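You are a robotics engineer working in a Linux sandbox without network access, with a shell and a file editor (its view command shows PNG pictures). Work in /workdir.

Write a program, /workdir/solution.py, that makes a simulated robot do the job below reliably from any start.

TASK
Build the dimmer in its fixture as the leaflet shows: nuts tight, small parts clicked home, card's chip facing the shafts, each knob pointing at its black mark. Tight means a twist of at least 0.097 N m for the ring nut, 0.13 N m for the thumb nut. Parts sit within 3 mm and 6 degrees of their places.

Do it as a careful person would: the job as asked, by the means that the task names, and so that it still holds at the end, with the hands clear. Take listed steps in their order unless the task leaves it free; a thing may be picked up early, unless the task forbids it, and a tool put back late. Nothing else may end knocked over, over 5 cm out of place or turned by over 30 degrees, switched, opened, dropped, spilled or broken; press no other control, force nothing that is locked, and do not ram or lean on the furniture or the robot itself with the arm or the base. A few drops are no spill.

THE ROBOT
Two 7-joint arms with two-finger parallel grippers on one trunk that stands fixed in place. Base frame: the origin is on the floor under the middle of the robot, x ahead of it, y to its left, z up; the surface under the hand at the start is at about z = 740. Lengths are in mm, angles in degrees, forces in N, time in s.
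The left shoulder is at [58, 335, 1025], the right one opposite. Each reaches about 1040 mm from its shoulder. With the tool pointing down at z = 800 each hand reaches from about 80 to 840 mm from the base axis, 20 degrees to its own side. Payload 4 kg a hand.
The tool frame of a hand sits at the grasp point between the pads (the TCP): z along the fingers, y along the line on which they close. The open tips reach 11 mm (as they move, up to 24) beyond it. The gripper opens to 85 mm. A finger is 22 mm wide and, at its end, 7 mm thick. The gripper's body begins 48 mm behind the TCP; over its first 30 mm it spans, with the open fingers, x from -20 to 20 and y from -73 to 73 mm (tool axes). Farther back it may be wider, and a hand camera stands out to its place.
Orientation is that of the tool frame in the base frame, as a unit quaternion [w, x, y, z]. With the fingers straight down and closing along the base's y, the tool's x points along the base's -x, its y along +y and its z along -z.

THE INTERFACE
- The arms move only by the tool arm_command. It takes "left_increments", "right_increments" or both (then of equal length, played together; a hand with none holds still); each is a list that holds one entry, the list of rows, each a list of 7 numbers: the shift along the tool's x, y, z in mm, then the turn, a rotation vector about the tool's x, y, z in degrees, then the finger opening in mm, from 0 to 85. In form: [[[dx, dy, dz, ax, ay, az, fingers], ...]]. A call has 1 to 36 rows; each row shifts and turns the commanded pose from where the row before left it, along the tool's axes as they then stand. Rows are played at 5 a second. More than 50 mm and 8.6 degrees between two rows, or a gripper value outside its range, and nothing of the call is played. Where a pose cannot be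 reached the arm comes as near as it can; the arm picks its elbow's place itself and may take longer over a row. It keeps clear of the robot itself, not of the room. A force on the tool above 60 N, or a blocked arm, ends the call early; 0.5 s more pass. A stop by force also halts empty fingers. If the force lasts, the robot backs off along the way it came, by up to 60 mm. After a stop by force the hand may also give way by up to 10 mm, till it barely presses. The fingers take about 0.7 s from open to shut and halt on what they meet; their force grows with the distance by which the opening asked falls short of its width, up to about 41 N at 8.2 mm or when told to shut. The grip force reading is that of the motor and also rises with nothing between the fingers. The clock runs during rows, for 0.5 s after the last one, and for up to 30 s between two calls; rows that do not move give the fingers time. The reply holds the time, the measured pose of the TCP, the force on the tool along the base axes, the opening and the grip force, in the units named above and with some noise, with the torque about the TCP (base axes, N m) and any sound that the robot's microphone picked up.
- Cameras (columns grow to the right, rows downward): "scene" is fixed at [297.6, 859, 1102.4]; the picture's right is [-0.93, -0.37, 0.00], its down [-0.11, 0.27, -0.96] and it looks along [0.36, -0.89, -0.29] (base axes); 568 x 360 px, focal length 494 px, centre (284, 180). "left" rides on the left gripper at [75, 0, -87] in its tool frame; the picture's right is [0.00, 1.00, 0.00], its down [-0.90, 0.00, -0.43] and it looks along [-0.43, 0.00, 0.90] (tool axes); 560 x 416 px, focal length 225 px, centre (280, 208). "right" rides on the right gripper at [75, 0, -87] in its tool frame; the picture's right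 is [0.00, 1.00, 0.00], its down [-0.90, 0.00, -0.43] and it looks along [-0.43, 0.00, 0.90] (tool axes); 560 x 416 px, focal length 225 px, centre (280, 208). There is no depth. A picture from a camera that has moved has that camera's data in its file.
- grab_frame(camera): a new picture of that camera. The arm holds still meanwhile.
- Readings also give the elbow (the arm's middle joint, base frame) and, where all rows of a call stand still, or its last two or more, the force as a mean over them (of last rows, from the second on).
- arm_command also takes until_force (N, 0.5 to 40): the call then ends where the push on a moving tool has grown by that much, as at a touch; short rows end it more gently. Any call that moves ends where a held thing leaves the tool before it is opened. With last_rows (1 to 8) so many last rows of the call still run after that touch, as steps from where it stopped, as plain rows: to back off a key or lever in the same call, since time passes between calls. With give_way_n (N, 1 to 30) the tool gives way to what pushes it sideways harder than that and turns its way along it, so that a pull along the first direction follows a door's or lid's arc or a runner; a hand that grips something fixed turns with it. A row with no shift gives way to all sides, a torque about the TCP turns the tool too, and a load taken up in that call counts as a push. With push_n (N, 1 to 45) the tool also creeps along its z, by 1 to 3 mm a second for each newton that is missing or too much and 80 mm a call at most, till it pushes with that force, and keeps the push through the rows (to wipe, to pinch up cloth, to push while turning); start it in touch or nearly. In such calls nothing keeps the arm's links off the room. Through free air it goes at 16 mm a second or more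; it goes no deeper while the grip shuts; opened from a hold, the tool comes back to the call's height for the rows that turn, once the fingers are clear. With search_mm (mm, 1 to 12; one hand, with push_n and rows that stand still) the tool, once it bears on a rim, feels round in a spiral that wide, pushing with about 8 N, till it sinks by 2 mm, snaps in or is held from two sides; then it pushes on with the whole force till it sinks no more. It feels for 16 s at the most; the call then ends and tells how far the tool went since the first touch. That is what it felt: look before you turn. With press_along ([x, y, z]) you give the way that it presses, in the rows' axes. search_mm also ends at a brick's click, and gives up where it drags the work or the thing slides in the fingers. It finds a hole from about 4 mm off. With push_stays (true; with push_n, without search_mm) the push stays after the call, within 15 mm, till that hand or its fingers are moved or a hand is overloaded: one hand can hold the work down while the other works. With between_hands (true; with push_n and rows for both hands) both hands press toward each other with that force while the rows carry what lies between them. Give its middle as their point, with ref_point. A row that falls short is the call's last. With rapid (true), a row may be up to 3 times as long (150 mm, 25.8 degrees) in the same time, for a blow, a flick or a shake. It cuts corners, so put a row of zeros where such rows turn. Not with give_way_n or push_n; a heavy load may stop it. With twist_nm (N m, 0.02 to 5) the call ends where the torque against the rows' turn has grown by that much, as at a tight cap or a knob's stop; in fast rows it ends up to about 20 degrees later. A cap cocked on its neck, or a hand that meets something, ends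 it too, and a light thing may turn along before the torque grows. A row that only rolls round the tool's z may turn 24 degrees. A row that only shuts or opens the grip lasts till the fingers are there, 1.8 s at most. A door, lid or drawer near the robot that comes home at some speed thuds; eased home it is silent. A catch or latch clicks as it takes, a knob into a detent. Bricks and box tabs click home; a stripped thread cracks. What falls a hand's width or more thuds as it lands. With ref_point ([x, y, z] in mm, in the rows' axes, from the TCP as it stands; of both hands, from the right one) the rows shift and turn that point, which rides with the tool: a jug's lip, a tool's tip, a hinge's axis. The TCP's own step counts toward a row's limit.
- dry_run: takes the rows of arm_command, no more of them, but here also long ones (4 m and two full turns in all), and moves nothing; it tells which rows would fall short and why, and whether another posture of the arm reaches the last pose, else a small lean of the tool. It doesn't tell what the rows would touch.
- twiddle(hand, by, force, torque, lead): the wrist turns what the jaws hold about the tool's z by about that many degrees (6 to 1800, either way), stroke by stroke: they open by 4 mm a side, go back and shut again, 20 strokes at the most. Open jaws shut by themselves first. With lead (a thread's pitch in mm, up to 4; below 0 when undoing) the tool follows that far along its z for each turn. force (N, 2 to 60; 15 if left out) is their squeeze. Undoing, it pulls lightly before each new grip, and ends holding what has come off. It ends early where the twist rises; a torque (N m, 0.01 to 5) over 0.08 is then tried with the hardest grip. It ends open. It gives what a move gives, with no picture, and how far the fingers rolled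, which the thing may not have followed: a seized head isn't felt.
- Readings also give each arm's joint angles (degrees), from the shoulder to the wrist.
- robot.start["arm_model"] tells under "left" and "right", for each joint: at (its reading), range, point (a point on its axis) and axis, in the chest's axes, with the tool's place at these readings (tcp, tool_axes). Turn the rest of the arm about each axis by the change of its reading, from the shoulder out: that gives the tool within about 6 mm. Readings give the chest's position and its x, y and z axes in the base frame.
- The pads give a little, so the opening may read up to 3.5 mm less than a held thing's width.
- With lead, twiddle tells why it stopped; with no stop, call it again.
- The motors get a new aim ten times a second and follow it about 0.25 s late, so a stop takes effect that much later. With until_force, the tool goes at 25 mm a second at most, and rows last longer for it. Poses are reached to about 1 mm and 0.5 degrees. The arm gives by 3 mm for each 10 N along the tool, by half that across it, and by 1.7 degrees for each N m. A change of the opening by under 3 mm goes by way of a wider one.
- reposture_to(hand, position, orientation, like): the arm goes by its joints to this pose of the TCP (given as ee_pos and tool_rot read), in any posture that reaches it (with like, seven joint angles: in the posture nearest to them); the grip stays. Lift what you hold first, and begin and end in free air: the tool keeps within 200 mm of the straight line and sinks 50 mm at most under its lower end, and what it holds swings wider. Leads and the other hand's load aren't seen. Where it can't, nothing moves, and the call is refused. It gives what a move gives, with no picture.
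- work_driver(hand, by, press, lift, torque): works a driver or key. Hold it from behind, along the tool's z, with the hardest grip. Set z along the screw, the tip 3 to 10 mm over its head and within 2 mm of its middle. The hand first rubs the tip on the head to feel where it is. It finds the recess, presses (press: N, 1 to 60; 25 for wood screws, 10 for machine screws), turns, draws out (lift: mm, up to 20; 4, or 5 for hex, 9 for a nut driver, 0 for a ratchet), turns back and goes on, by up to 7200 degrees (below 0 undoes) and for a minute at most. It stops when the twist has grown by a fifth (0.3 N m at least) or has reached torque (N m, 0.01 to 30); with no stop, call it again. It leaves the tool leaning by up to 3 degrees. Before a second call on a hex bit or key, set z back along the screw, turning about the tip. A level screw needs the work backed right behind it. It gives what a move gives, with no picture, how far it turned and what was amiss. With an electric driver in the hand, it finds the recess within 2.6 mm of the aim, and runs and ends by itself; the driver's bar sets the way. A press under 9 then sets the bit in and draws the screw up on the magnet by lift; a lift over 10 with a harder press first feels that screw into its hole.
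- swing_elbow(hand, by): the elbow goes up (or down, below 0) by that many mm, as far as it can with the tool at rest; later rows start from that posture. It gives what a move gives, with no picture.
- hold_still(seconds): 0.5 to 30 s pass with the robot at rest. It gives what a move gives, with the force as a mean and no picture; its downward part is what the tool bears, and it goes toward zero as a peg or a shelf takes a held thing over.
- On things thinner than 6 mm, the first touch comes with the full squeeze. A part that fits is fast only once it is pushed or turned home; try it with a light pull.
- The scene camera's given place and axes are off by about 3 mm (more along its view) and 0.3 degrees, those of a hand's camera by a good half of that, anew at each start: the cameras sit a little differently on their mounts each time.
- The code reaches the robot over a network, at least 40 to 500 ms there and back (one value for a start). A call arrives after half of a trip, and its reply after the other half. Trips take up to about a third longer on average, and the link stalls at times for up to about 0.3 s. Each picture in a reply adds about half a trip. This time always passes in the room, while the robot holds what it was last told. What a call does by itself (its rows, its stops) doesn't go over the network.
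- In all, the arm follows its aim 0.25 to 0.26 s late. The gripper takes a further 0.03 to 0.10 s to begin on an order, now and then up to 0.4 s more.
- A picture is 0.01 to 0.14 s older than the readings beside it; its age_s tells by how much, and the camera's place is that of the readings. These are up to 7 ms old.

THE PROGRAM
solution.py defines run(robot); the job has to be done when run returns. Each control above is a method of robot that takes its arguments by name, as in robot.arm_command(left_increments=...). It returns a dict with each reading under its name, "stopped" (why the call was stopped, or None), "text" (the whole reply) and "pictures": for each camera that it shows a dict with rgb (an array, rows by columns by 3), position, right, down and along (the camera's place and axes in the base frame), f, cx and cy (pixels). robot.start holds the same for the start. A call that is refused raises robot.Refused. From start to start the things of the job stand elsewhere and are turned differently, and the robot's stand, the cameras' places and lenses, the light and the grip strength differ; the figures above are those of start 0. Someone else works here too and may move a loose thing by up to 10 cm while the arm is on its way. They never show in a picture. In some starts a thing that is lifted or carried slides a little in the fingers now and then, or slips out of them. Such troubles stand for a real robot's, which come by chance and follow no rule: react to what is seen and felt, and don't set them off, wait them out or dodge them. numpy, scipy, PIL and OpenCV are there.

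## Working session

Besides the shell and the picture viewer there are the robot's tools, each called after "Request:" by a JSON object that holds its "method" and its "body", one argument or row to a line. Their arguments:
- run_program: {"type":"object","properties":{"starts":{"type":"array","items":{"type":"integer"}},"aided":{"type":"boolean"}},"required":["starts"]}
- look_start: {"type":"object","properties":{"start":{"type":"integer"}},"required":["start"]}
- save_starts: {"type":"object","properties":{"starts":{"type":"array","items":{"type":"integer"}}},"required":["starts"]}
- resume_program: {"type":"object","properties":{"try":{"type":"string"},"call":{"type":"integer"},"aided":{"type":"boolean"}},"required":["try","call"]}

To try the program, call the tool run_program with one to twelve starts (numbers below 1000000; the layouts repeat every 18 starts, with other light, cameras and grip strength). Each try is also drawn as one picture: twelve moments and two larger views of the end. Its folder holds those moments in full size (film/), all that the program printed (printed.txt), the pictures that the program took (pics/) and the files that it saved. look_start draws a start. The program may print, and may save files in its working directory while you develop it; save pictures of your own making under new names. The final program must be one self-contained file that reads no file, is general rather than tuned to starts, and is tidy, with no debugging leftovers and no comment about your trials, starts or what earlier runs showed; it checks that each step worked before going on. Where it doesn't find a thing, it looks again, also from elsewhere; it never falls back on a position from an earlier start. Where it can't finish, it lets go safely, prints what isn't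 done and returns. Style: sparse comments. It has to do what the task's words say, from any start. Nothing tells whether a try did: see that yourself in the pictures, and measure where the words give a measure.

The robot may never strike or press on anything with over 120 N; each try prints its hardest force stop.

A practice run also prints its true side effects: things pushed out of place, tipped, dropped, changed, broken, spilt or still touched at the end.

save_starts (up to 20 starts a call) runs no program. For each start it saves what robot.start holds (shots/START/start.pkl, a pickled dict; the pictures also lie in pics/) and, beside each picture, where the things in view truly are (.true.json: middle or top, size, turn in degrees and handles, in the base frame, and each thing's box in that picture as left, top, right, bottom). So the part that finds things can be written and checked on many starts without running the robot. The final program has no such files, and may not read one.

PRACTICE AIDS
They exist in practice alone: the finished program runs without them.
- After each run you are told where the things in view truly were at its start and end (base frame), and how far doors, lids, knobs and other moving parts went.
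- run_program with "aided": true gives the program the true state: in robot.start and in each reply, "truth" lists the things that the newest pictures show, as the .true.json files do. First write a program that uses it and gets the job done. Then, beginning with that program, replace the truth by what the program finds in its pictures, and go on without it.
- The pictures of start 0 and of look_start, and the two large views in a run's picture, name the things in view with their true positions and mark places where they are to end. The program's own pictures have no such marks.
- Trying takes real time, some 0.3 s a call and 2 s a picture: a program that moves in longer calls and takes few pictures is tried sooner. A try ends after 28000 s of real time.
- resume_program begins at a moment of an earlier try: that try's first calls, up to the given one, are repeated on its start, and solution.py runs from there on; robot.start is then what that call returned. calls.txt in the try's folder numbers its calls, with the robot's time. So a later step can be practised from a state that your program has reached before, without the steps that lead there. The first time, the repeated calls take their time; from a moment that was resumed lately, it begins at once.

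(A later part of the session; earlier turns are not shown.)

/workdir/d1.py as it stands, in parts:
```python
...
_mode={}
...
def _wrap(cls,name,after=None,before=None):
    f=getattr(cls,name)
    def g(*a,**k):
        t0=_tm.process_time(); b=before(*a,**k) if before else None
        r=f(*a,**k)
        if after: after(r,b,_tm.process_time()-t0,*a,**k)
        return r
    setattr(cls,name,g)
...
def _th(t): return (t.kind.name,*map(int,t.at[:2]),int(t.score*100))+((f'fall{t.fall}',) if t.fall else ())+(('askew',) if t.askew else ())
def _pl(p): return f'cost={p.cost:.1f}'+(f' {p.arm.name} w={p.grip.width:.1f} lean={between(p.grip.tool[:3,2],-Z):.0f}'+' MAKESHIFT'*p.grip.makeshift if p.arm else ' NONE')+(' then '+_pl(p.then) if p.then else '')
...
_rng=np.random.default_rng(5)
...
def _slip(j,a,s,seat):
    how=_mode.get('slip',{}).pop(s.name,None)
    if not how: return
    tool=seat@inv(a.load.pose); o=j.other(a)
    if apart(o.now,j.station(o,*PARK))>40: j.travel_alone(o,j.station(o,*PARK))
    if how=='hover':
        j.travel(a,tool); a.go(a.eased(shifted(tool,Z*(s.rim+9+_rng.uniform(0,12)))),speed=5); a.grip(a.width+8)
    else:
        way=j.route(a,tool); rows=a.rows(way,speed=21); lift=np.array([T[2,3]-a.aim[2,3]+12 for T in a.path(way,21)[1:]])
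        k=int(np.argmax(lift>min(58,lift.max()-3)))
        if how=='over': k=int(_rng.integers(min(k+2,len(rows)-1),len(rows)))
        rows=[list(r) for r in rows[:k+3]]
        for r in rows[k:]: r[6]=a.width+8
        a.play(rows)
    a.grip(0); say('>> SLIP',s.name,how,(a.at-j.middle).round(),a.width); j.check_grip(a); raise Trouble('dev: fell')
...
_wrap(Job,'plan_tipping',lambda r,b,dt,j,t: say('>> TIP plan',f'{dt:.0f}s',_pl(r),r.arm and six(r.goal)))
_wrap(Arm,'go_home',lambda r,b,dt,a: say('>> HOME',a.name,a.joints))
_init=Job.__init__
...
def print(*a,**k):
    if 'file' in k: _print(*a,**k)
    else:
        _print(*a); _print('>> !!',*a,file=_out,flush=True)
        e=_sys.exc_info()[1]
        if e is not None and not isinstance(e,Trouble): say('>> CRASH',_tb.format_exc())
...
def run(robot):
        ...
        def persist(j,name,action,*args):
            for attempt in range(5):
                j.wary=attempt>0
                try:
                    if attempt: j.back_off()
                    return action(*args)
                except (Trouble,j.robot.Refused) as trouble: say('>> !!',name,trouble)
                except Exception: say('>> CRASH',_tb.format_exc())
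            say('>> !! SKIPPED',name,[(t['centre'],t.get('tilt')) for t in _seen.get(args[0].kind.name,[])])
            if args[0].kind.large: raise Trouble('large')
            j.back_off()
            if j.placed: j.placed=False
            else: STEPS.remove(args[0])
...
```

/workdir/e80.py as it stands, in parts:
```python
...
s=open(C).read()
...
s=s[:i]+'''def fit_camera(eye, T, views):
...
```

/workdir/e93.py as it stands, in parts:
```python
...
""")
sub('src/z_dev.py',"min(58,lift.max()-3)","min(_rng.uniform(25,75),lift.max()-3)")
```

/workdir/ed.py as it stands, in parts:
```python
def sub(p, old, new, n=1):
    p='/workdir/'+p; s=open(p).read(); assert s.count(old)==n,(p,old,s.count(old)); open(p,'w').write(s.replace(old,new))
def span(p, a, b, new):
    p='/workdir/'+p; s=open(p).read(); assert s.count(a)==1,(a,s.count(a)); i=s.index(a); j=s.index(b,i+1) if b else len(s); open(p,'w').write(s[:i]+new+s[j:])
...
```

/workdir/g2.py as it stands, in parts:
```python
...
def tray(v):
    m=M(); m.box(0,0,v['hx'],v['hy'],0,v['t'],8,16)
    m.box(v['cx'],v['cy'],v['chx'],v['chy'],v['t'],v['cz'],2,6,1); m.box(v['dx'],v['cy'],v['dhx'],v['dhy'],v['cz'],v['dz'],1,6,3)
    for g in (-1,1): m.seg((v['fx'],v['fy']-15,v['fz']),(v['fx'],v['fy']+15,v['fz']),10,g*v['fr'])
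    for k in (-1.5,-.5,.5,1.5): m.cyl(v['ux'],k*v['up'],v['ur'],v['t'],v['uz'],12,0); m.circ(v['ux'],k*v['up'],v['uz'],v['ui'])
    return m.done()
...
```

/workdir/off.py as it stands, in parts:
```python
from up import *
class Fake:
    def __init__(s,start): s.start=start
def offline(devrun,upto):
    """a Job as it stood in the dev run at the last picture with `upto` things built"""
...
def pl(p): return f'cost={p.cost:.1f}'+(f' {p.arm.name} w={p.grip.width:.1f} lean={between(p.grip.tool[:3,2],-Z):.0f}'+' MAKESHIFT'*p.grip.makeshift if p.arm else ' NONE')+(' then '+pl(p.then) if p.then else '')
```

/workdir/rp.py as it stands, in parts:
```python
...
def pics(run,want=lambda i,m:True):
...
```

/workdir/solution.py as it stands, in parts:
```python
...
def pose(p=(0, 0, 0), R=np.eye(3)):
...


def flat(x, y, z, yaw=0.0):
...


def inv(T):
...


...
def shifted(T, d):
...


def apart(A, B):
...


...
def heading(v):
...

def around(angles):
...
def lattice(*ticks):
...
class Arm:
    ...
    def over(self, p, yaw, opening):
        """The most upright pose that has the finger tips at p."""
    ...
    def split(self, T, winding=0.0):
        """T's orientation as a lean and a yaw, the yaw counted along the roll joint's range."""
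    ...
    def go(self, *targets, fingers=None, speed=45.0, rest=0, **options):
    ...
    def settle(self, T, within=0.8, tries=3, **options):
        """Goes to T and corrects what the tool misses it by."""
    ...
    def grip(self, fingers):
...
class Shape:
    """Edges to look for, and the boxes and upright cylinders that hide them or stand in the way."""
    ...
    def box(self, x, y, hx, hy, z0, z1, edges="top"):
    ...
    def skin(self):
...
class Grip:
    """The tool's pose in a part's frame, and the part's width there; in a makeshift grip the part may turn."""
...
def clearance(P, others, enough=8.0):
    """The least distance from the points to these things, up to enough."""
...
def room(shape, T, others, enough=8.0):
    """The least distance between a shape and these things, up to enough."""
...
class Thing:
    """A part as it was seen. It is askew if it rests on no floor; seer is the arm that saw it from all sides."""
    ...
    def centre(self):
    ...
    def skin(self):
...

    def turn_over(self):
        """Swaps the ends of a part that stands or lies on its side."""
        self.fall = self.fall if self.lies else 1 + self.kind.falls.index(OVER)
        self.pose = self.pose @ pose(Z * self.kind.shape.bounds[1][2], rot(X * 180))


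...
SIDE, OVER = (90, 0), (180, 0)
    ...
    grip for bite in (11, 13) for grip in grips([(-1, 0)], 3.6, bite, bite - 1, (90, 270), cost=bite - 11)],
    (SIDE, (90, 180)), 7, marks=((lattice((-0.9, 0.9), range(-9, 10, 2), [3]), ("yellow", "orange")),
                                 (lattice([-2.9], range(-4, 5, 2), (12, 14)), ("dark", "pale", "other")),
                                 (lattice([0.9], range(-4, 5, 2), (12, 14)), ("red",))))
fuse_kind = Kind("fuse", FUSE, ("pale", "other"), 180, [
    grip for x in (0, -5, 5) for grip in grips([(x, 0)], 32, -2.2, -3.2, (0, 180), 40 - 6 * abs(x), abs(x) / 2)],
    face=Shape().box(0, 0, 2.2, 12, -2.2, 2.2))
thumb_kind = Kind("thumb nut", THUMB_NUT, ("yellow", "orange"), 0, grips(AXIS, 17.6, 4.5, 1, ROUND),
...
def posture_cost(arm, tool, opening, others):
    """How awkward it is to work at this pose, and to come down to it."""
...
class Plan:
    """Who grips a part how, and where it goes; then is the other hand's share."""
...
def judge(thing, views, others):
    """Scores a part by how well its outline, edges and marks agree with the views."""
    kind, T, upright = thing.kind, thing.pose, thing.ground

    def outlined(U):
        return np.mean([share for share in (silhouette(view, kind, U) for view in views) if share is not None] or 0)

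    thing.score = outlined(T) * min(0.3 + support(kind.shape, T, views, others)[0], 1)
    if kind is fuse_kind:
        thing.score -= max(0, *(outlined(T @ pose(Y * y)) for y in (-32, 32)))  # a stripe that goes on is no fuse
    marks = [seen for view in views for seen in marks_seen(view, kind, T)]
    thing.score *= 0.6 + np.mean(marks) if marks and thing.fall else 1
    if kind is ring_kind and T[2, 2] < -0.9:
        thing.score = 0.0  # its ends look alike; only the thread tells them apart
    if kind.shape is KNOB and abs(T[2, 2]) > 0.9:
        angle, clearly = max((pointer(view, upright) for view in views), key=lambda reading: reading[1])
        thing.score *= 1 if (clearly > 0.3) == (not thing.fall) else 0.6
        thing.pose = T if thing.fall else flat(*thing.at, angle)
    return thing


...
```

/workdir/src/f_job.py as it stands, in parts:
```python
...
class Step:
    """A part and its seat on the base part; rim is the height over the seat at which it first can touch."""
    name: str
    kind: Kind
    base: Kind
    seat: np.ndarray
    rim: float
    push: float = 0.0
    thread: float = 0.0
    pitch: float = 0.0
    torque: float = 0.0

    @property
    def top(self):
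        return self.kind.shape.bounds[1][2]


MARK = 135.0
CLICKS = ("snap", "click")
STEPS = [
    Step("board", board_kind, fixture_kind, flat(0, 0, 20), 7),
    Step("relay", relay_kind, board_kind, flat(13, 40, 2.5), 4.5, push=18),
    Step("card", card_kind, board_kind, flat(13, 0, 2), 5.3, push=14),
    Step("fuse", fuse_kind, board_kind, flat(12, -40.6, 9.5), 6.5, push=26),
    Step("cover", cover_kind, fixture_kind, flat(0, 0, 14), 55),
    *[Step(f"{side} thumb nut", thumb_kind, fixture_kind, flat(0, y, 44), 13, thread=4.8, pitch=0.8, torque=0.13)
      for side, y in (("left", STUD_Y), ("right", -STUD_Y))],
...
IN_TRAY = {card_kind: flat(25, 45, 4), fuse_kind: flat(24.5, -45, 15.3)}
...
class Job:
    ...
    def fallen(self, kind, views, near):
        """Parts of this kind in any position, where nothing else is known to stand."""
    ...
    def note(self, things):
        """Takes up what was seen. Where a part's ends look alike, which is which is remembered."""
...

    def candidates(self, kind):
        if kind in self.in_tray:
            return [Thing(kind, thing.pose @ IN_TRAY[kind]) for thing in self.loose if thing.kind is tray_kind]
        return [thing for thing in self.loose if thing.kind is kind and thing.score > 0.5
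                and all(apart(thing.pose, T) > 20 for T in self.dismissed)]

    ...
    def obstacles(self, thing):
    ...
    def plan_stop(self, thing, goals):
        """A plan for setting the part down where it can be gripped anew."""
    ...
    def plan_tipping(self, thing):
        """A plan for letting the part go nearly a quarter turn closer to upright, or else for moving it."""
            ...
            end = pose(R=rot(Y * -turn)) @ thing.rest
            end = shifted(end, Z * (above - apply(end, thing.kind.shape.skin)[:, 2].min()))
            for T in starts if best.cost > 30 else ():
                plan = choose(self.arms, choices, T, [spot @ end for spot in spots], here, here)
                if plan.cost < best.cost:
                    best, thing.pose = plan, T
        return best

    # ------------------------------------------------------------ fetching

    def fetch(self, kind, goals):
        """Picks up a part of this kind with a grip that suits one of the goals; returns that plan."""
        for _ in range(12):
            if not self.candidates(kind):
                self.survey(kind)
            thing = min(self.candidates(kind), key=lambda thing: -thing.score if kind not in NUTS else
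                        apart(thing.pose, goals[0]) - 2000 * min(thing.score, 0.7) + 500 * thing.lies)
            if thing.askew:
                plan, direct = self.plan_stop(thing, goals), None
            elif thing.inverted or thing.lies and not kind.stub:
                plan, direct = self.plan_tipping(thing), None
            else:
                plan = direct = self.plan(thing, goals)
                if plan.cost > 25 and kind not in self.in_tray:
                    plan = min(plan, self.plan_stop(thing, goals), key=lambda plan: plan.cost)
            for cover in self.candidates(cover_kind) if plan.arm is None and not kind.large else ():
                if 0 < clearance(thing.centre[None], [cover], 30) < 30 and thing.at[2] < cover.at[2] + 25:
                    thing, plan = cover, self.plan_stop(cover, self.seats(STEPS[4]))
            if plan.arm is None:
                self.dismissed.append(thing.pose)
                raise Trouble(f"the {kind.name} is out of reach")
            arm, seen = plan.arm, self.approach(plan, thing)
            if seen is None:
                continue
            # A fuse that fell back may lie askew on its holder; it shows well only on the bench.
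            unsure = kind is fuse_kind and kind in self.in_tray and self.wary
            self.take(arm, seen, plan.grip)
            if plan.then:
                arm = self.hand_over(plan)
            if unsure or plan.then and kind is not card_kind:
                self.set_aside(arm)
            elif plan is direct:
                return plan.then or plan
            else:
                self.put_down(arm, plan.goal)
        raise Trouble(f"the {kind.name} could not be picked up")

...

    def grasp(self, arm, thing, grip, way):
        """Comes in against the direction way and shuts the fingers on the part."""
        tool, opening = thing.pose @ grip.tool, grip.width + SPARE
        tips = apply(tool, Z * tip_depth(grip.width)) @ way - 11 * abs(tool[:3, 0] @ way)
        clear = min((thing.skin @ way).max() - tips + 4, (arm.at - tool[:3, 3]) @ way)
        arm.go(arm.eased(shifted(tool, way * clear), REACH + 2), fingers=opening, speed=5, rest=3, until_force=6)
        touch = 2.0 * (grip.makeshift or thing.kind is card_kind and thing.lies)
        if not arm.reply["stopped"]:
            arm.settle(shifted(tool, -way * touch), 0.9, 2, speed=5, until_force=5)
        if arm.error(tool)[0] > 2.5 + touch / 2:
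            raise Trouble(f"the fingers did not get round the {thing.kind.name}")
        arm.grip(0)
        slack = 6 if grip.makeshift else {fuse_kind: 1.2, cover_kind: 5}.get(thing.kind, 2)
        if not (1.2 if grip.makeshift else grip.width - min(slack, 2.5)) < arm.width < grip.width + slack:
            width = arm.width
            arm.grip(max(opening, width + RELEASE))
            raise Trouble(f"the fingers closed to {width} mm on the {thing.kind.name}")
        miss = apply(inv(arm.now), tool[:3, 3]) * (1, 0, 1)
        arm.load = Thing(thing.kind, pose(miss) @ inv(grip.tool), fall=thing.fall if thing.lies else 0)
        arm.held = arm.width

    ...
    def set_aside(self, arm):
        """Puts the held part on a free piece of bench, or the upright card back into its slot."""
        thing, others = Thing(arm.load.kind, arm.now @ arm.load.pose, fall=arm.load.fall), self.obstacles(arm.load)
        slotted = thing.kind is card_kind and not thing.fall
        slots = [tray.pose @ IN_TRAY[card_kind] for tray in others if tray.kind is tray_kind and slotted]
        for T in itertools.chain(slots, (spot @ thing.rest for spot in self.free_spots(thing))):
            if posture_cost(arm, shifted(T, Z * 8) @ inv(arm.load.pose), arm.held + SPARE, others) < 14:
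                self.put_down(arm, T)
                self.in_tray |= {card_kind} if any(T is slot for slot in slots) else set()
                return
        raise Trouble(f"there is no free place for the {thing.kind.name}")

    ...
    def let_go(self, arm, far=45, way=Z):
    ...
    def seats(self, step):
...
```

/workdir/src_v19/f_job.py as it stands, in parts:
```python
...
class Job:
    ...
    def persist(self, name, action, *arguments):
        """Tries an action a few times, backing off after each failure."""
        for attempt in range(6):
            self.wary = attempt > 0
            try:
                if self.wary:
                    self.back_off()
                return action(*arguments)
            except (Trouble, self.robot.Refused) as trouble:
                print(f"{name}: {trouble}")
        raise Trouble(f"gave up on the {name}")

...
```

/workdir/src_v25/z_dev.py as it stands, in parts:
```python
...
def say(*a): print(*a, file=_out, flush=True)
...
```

```bash
cd /workdir && cp -r src src_v26 && cat > e94.py <<'E'
from ed import *
sub('d1.py',"""    how=_mode.get('slip',{}).pop(s.name,None)
""","""    how=_mode.get('slip',{}).pop(s.name,None)
    if how and ' ' in how: how,_mode['slip'][s.name]=how.split(' ',1)
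""")
sub('d1.py',"min(58,lift.max()-3)","min(_rng.uniform(25,75),lift.max()-3)")
sub('d1.py',"_wrap(Arm,'go_home'","_wrap(Job,'nudge',before=lambda j,p,t: say('>> NUDGE',_th(t),_pl(p),p.goal[:3,3]-t.at))\n_wrap(Arm,'go_home'")
sub('d1.py',"for attempt in range(5):","for attempt in range(6):")
sub(D,'''    def turn_over(self):''','''    @property
    def on_edge(self):
        return self.kind in (card_kind, fuse_kind) and np.ptp(self.skin[:, 2]) > 17

    def turn_over(self):''')
sub(D,'''    (SIDE, (90, 180)), 7, marks=((lattice((-0.9, 0.9), range(-9, 10, 2), [3]), ("yellow", "orange")),
                                 (lattice([-2.9], range(-4, 5, 2), (12, 14)), ("dark", "pale", "other")),
                                 (lattice([0.9], range(-4, 5, 2), (12, 14)), ("red",))))''','''    (SIDE, (90, 180), (90, 90)), 7,
    marks=((lattice((-0.9, 0.9), range(-9, 10, 2), [3]), ("yellow", "orange")),
           (lattice([-2.9], range(-4, 5, 2), (12, 14)), ("dark", "pale", "other")),
           (lattice([0.9], range(-4, 5, 2), (12, 14)), ("red",))))''')
sub(D,'''    face=Shape().box(0, 0, 2.2, 12, -2.2, 2.2))''','''    ((90, 90),), face=Shape().box(0, 0, 2.2, 12, -2.2, 2.2))''')
sub(E,'''if marks and thing.fall else 1
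''','''if marks and thing.fall and not thing.on_edge else 1
    if thing.on_edge and clearance(thing.centre[None], others) < 2:
        thing.score = 0.0
''')
sub(F,'''    # ------------------------------------------------------------ fetching
''','''    def plan_nudge(self, thing):
        """A plan for the shut finger tips to push over a part on edge, or to drag one toward free room."""
        here, best = self.obstacles(thing), Plan()
        top, front = np.append(thing.centre[:2], thing.skin[:, 2].max()), heading(thing.pose[:3, 0])
        angles = range(0, 360, 180 if thing.on_edge and thing.kind is card_kind else 20)
        for arm, angle, side in itertools.product(self.arms, angles, (-90, 90)):
            way = around(front + angle)
            tool = arm.over(top - way * 15 * thing.on_edge, front + angle + side, 0)
            cost = sum(posture_cost(arm, shifted(tool, way * far), 0, here) / 2
                       + (25 - clearance(thing.centre[None] + way * far, here, 25)) / 2 for far in (0, 12, 25))
            if cost < best.cost:
                best = Plan(cost, arm, Grip(inv(thing.pose) @ tool, 0, 0, True), shifted(thing.pose, way * 25))
        return best

    def next_move(self, thing, goals):
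        """What to move next and how, and whether that takes the part to one of the goals."""
        kind, direct = thing.kind, None
        if thing.on_edge and all(apart(thing.pose, slot) > 4 for slot in self.slots(kind)):
            return thing, self.plan_nudge(thing), False
        if thing.askew:
            plan = self.plan_stop(thing, goals)
        elif thing.inverted or thing.lies and not kind.stub:
            plan = self.plan_tipping(thing)
        else:
            plan = direct = self.plan(thing, goals)
            if plan.cost > 25 and kind not in self.in_tray:
                plan = min(plan, self.plan_stop(thing, goals), key=lambda plan: plan.cost)
        if plan.cost > 40 and thing.score > 0.6 and not kind.large and kind not in self.in_tray:
            plan = min(plan, self.plan_nudge(thing), key=lambda plan: plan.cost)
        for cover in self.candidates(cover_kind) if plan.arm is None and not kind.large else ():
            if 0 < clearance(thing.centre[None], [cover], 30) < 30 and thing.at[2] < cover.at[2] + 25:
                return cover, self.plan_stop(cover, self.seats(COVER_STEP)), False
        return thing, plan, plan is direct

    # ------------------------------------------------------------ fetching
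''')
span(F,'            if thing.askew:\n                plan, direct','            if plan.arm is None:\n                self.dismissed','            thing, plan, direct = self.next_move(thing, goals)\n')
sub(F,'elif plan is direct:','elif direct:')
sub(F,'''            # A fuse that fell back''','''            if not plan.grip.width:
                self.nudge(plan, seen)
                continue
            # A fuse that fell back''')
sub(F,'''    def grasp(self, arm, thing, grip, way):''','''    def nudge(self, plan, thing):
        arm, tool, thing.seer = plan.arm, thing.pose @ plan.grip.tool, None
        arm.settle(shifted(tool, Z * 10), fingers=0, speed=5, until_force=5)
        if not arm.reply["stopped"]:
            arm.go(shifted(tool, -Z * 6), speed=1.5, until_force=3)
            arm.go(shifted(arm.aim, plan.goal[:3, 3] - thing.at), speed=3, until_force=10)
        self.let_go(arm)

    def grasp(self, arm, thing, grip, way):''')
sub(F,'{fuse_kind: 1.2, cover_kind: 5}.get(thing.kind, 2)','{fuse_kind: 1.2, cover_kind: 5}.get(thing.kind, min(grip.width / 3, 2))')
sub(F,'''    def candidates(self, kind):
        if kind in self.in_tray:
            return [Thing(kind, thing.pose @ IN_TRAY[kind]) for thing in self.loose if thing.kind is tray_kind]
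''','''    def slots(self, kind):
        return [thing.pose @ IN_TRAY[kind] for thing in self.loose if thing.kind is tray_kind]

    def candidates(self, kind):
        if kind in self.in_tray:
            return [Thing(kind, slot) for slot in self.slots(kind)]
''')
sub(F,'''        slotted = thing.kind is card_kind and not thing.fall
        slots = [tray.pose @ IN_TRAY[card_kind] for tray in others if tray.kind is tray_kind and slotted]
''','''        slots = self.slots(card_kind) if thing.kind is card_kind and not thing.fall else []
''')
sub(F,'''    Step("cover", cover_kind, fixture_kind, flat(0, 0, 14), 55),
''','''    COVER_STEP,
''')
sub(F,'STEPS = [\n','COVER_STEP = Step("cover", cover_kind, fixture_kind, flat(0, 0, 14), 55)\nSTEPS = [\n')
E
cat ed.py | tail -4; python e94.py && python build.py && awk 'length>120' solution.py; sed -n '/def fetch/,/unsure = /p' src/f_job.py; cat > t97.py <<'E'
from off import *
for run,n,I,kind,at in (('040_start1011',2,(81,82,83),fuse_kind,(756,-143)),('040_start1009',2,(24,25,26),card_kind,(671,-168)),('040_start1003',2,(24,25,26),card_kind,(563,-125))):
    j=offline(run,n); j.in_tray={fuse_kind}-{kind}; V=list(pics(run,lambda i,m:i in I)); j.loose=V[0].loose; t0=time.time()
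    F=j.fallen(kind,V,lambda p:np.linalg.norm(p[:2]-at)<150); j.note(F); print(run,[(t.centre.round().tolist(),round(float(t.score),2),t.fall,t.askew) for t in F],round(time.time()-t0))
    if F: t,p,d=j.next_move(F[0],j.seats([s for s in STEPS if s.kind is kind][0])); print(pl(p),p.arm and p.goal[:3,3]-t.at,round(time.time()-t0))
E
python t97.py
```

```text
    p='/workdir/'+p; s=open(p).read(); assert s.count(old)==n,(p,old,s.count(old)); open(p,'w').write(s.replace(old,new))
def span(p, a, b, new):
    p='/workdir/'+p; s=open(p).read(); assert s.count(a)==1,(a,s.count(a)); i=s.index(a); j=s.index(b,i+1) if b else len(s); open(p,'w').write(s[:i]+new+s[j:])
A,B,C,D,E,F=['src/'+n+'.py' for n in 'a_core b_shapes c_vision d_plan e_find f_job'.split()]
    def fetch(self, kind, goals):
        """Picks up a part of this kind with a grip that suits one of the goals; returns that plan."""
        for _ in range(12):
            if not self.candidates(kind):
                self.survey(kind)
            thing = min(self.candidates(kind), key=lambda thing: -thing.score if kind not in NUTS else
                        apart(thing.pose, goals[0]) - 2000 * min(thing.score, 0.7) + 500 * thing.lies)
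            thing, plan, direct = self.next_move(thing, goals)
            if plan.arm is None:
                self.dismissed.append(thing.pose)
                raise Trouble(f"the {kind.name} is out of reach")
            arm, seen = plan.arm, self.approach(plan, thing)
            if seen is None:
                continue
            if not plan.grip.width:
                self.nudge(plan, seen)
                continue
            # A fuse that fell back may lie askew on its holder; it shows well only on the bench.
            unsure = kind is fuse_kind and kind in self.in_tray and self.wary
040_start1011 [([697.0, -207.0, 742.0], 0.44, 0, False), ([768.0, -43.0, 804.0], 0.43, 1, True), ([763.0, -78.0, 776.0], 0.39, 0, True), ([755.0, -144.0, 762.0], 0.38, 1, False), ([760.0, 41.0, 800.0], 0.35, 0, True), ([709.0, -255.0, 751.0], 0.34, 0, True), ([705.0, -288.0, 742.0], 0.33, 0, False)] 5
cost=11.6 right w=32.0 lean=5 [ 55.78 156.63  27.65] 5
040_start1009 [([671.0, -169.0, 742.0], 0.79, 1, False)] 12
cost=14.1 right w=0.0 lean=90 MAKESHIFT [-24.45  -5.23   0.  ] 17
040_start1003 [([563.0, -126.0, 749.0], 0.8, 0, False), ([514.0, -249.0, 756.0], 0.34, 3, False)] 13
cost=13.0 right w=0.0 lean=0 MAKESHIFT [24.93  1.93  0.  ] 13
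```

```bash
cd /workdir && ls && wc -l src/*.py solution.py
```

```text
b0.txt
b1.txt
b10.txt
b17.txt
build.py
c0.txt
c1.txt
c1009.pkl
c75.pkl
cams.npy
d1.py
dev.py
e1.py
e2.py
e3.py
e4.py
e5.py
e60.py
e61.py
e62.py
e63.py
e64.py
e65.py
e66.py
e70.py
e71.py
e72.py
e73.py
e74.py
e75.py
e76.py
e80.py
e81.py
e90.py
e91.py
e92.py
e93.py
e94.py
ed.py
g1.pkl
g1.py
g2.py
geo.py
lg.sh
lib.py
lint.py
lost.py
m18.py
m19.py
m20.py
m21.py
m22.py
m23.py
m24.py
m25.py
m27.py
m33.py
m34.py
m35.py
m36.py
mont.py
o0.txt
o1.txt
off.py
old_collect.py
out.txt
p1.py
p2.py
p3.py
p4.py
pics
pm.py
probe.py
quick.py
raw.sh
rp.py
runs
shots
skip.py
sl.py
solution.py
src
src_v16
src_v19
src_v20
src_v21
src_v22
src_v23
src_v24
src_v25
src_v26
st.sh
start0
survey.py
t1.py
t10.py
t11.py
t12.py
t13.py
t14.py
t15.py
t16.py
t17.py
t2.py
t20.py
t21.py
t22.py
t23.py
t24.py
t25.py
t26.py
t27.py
t28.py
t3.py
t30.py
t31.py
t32.py
t33.py
t34.py
t35.py
t36.py
t37.py
t38.py
t39.py
t4.py
t40.py
t41.py
t42.py
t43.py
t44.py
t45.py
t46.py
t47.py
t48.py
t49.py
t5.py
t50.py
t51.py
t52.py
t53.py
t54.py
t55.py
t6.py
t60.py
t61.py
t62.py
t63.py
t64.py
t65.py
t66.py
t7.py
t70.py
t71.py
t72.py
t73.py
t74.py
t75.py
t76.py
t77.py
t78.py
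t8.py
t80.py
t81.py
t82.py
t83.py
t84.py
t85.py
t86.py
t87.py
t88.py
t89.py
t9.py
t90.py
t91.py
t92.py
t93.py
t94.py
t95.py
t96.py
t97.py
truth.py
tw.py
up.py
v
   274 src/a_core.py
   188 src/b_shapes.py
   262 src/c_vision.py
   286 src/d_plan.py
   342 src/e_find.py
   793 src/f_job.py
    31 src/z_dev.py
  2145 solution.py
  4321 total
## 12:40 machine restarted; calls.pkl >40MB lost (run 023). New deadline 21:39
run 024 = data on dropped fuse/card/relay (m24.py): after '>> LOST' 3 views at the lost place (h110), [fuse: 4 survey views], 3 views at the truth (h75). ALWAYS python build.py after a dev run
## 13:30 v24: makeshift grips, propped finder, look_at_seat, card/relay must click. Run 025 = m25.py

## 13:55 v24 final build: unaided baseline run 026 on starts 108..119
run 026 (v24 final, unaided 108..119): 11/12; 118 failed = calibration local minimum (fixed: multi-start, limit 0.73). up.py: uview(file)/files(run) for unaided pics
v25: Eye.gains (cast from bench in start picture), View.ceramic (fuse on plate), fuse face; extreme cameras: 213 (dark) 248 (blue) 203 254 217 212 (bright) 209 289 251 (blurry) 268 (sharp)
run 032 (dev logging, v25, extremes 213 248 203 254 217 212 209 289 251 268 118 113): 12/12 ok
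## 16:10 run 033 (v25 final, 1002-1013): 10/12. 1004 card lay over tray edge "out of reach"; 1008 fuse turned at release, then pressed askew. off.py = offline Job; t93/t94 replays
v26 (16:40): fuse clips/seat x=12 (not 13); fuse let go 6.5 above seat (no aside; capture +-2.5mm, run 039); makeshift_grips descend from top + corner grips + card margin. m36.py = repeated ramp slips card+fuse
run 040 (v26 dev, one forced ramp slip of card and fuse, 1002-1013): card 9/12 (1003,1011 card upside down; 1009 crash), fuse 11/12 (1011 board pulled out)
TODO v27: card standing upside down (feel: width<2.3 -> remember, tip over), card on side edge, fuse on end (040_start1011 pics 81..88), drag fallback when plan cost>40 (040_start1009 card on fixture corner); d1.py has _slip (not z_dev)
```

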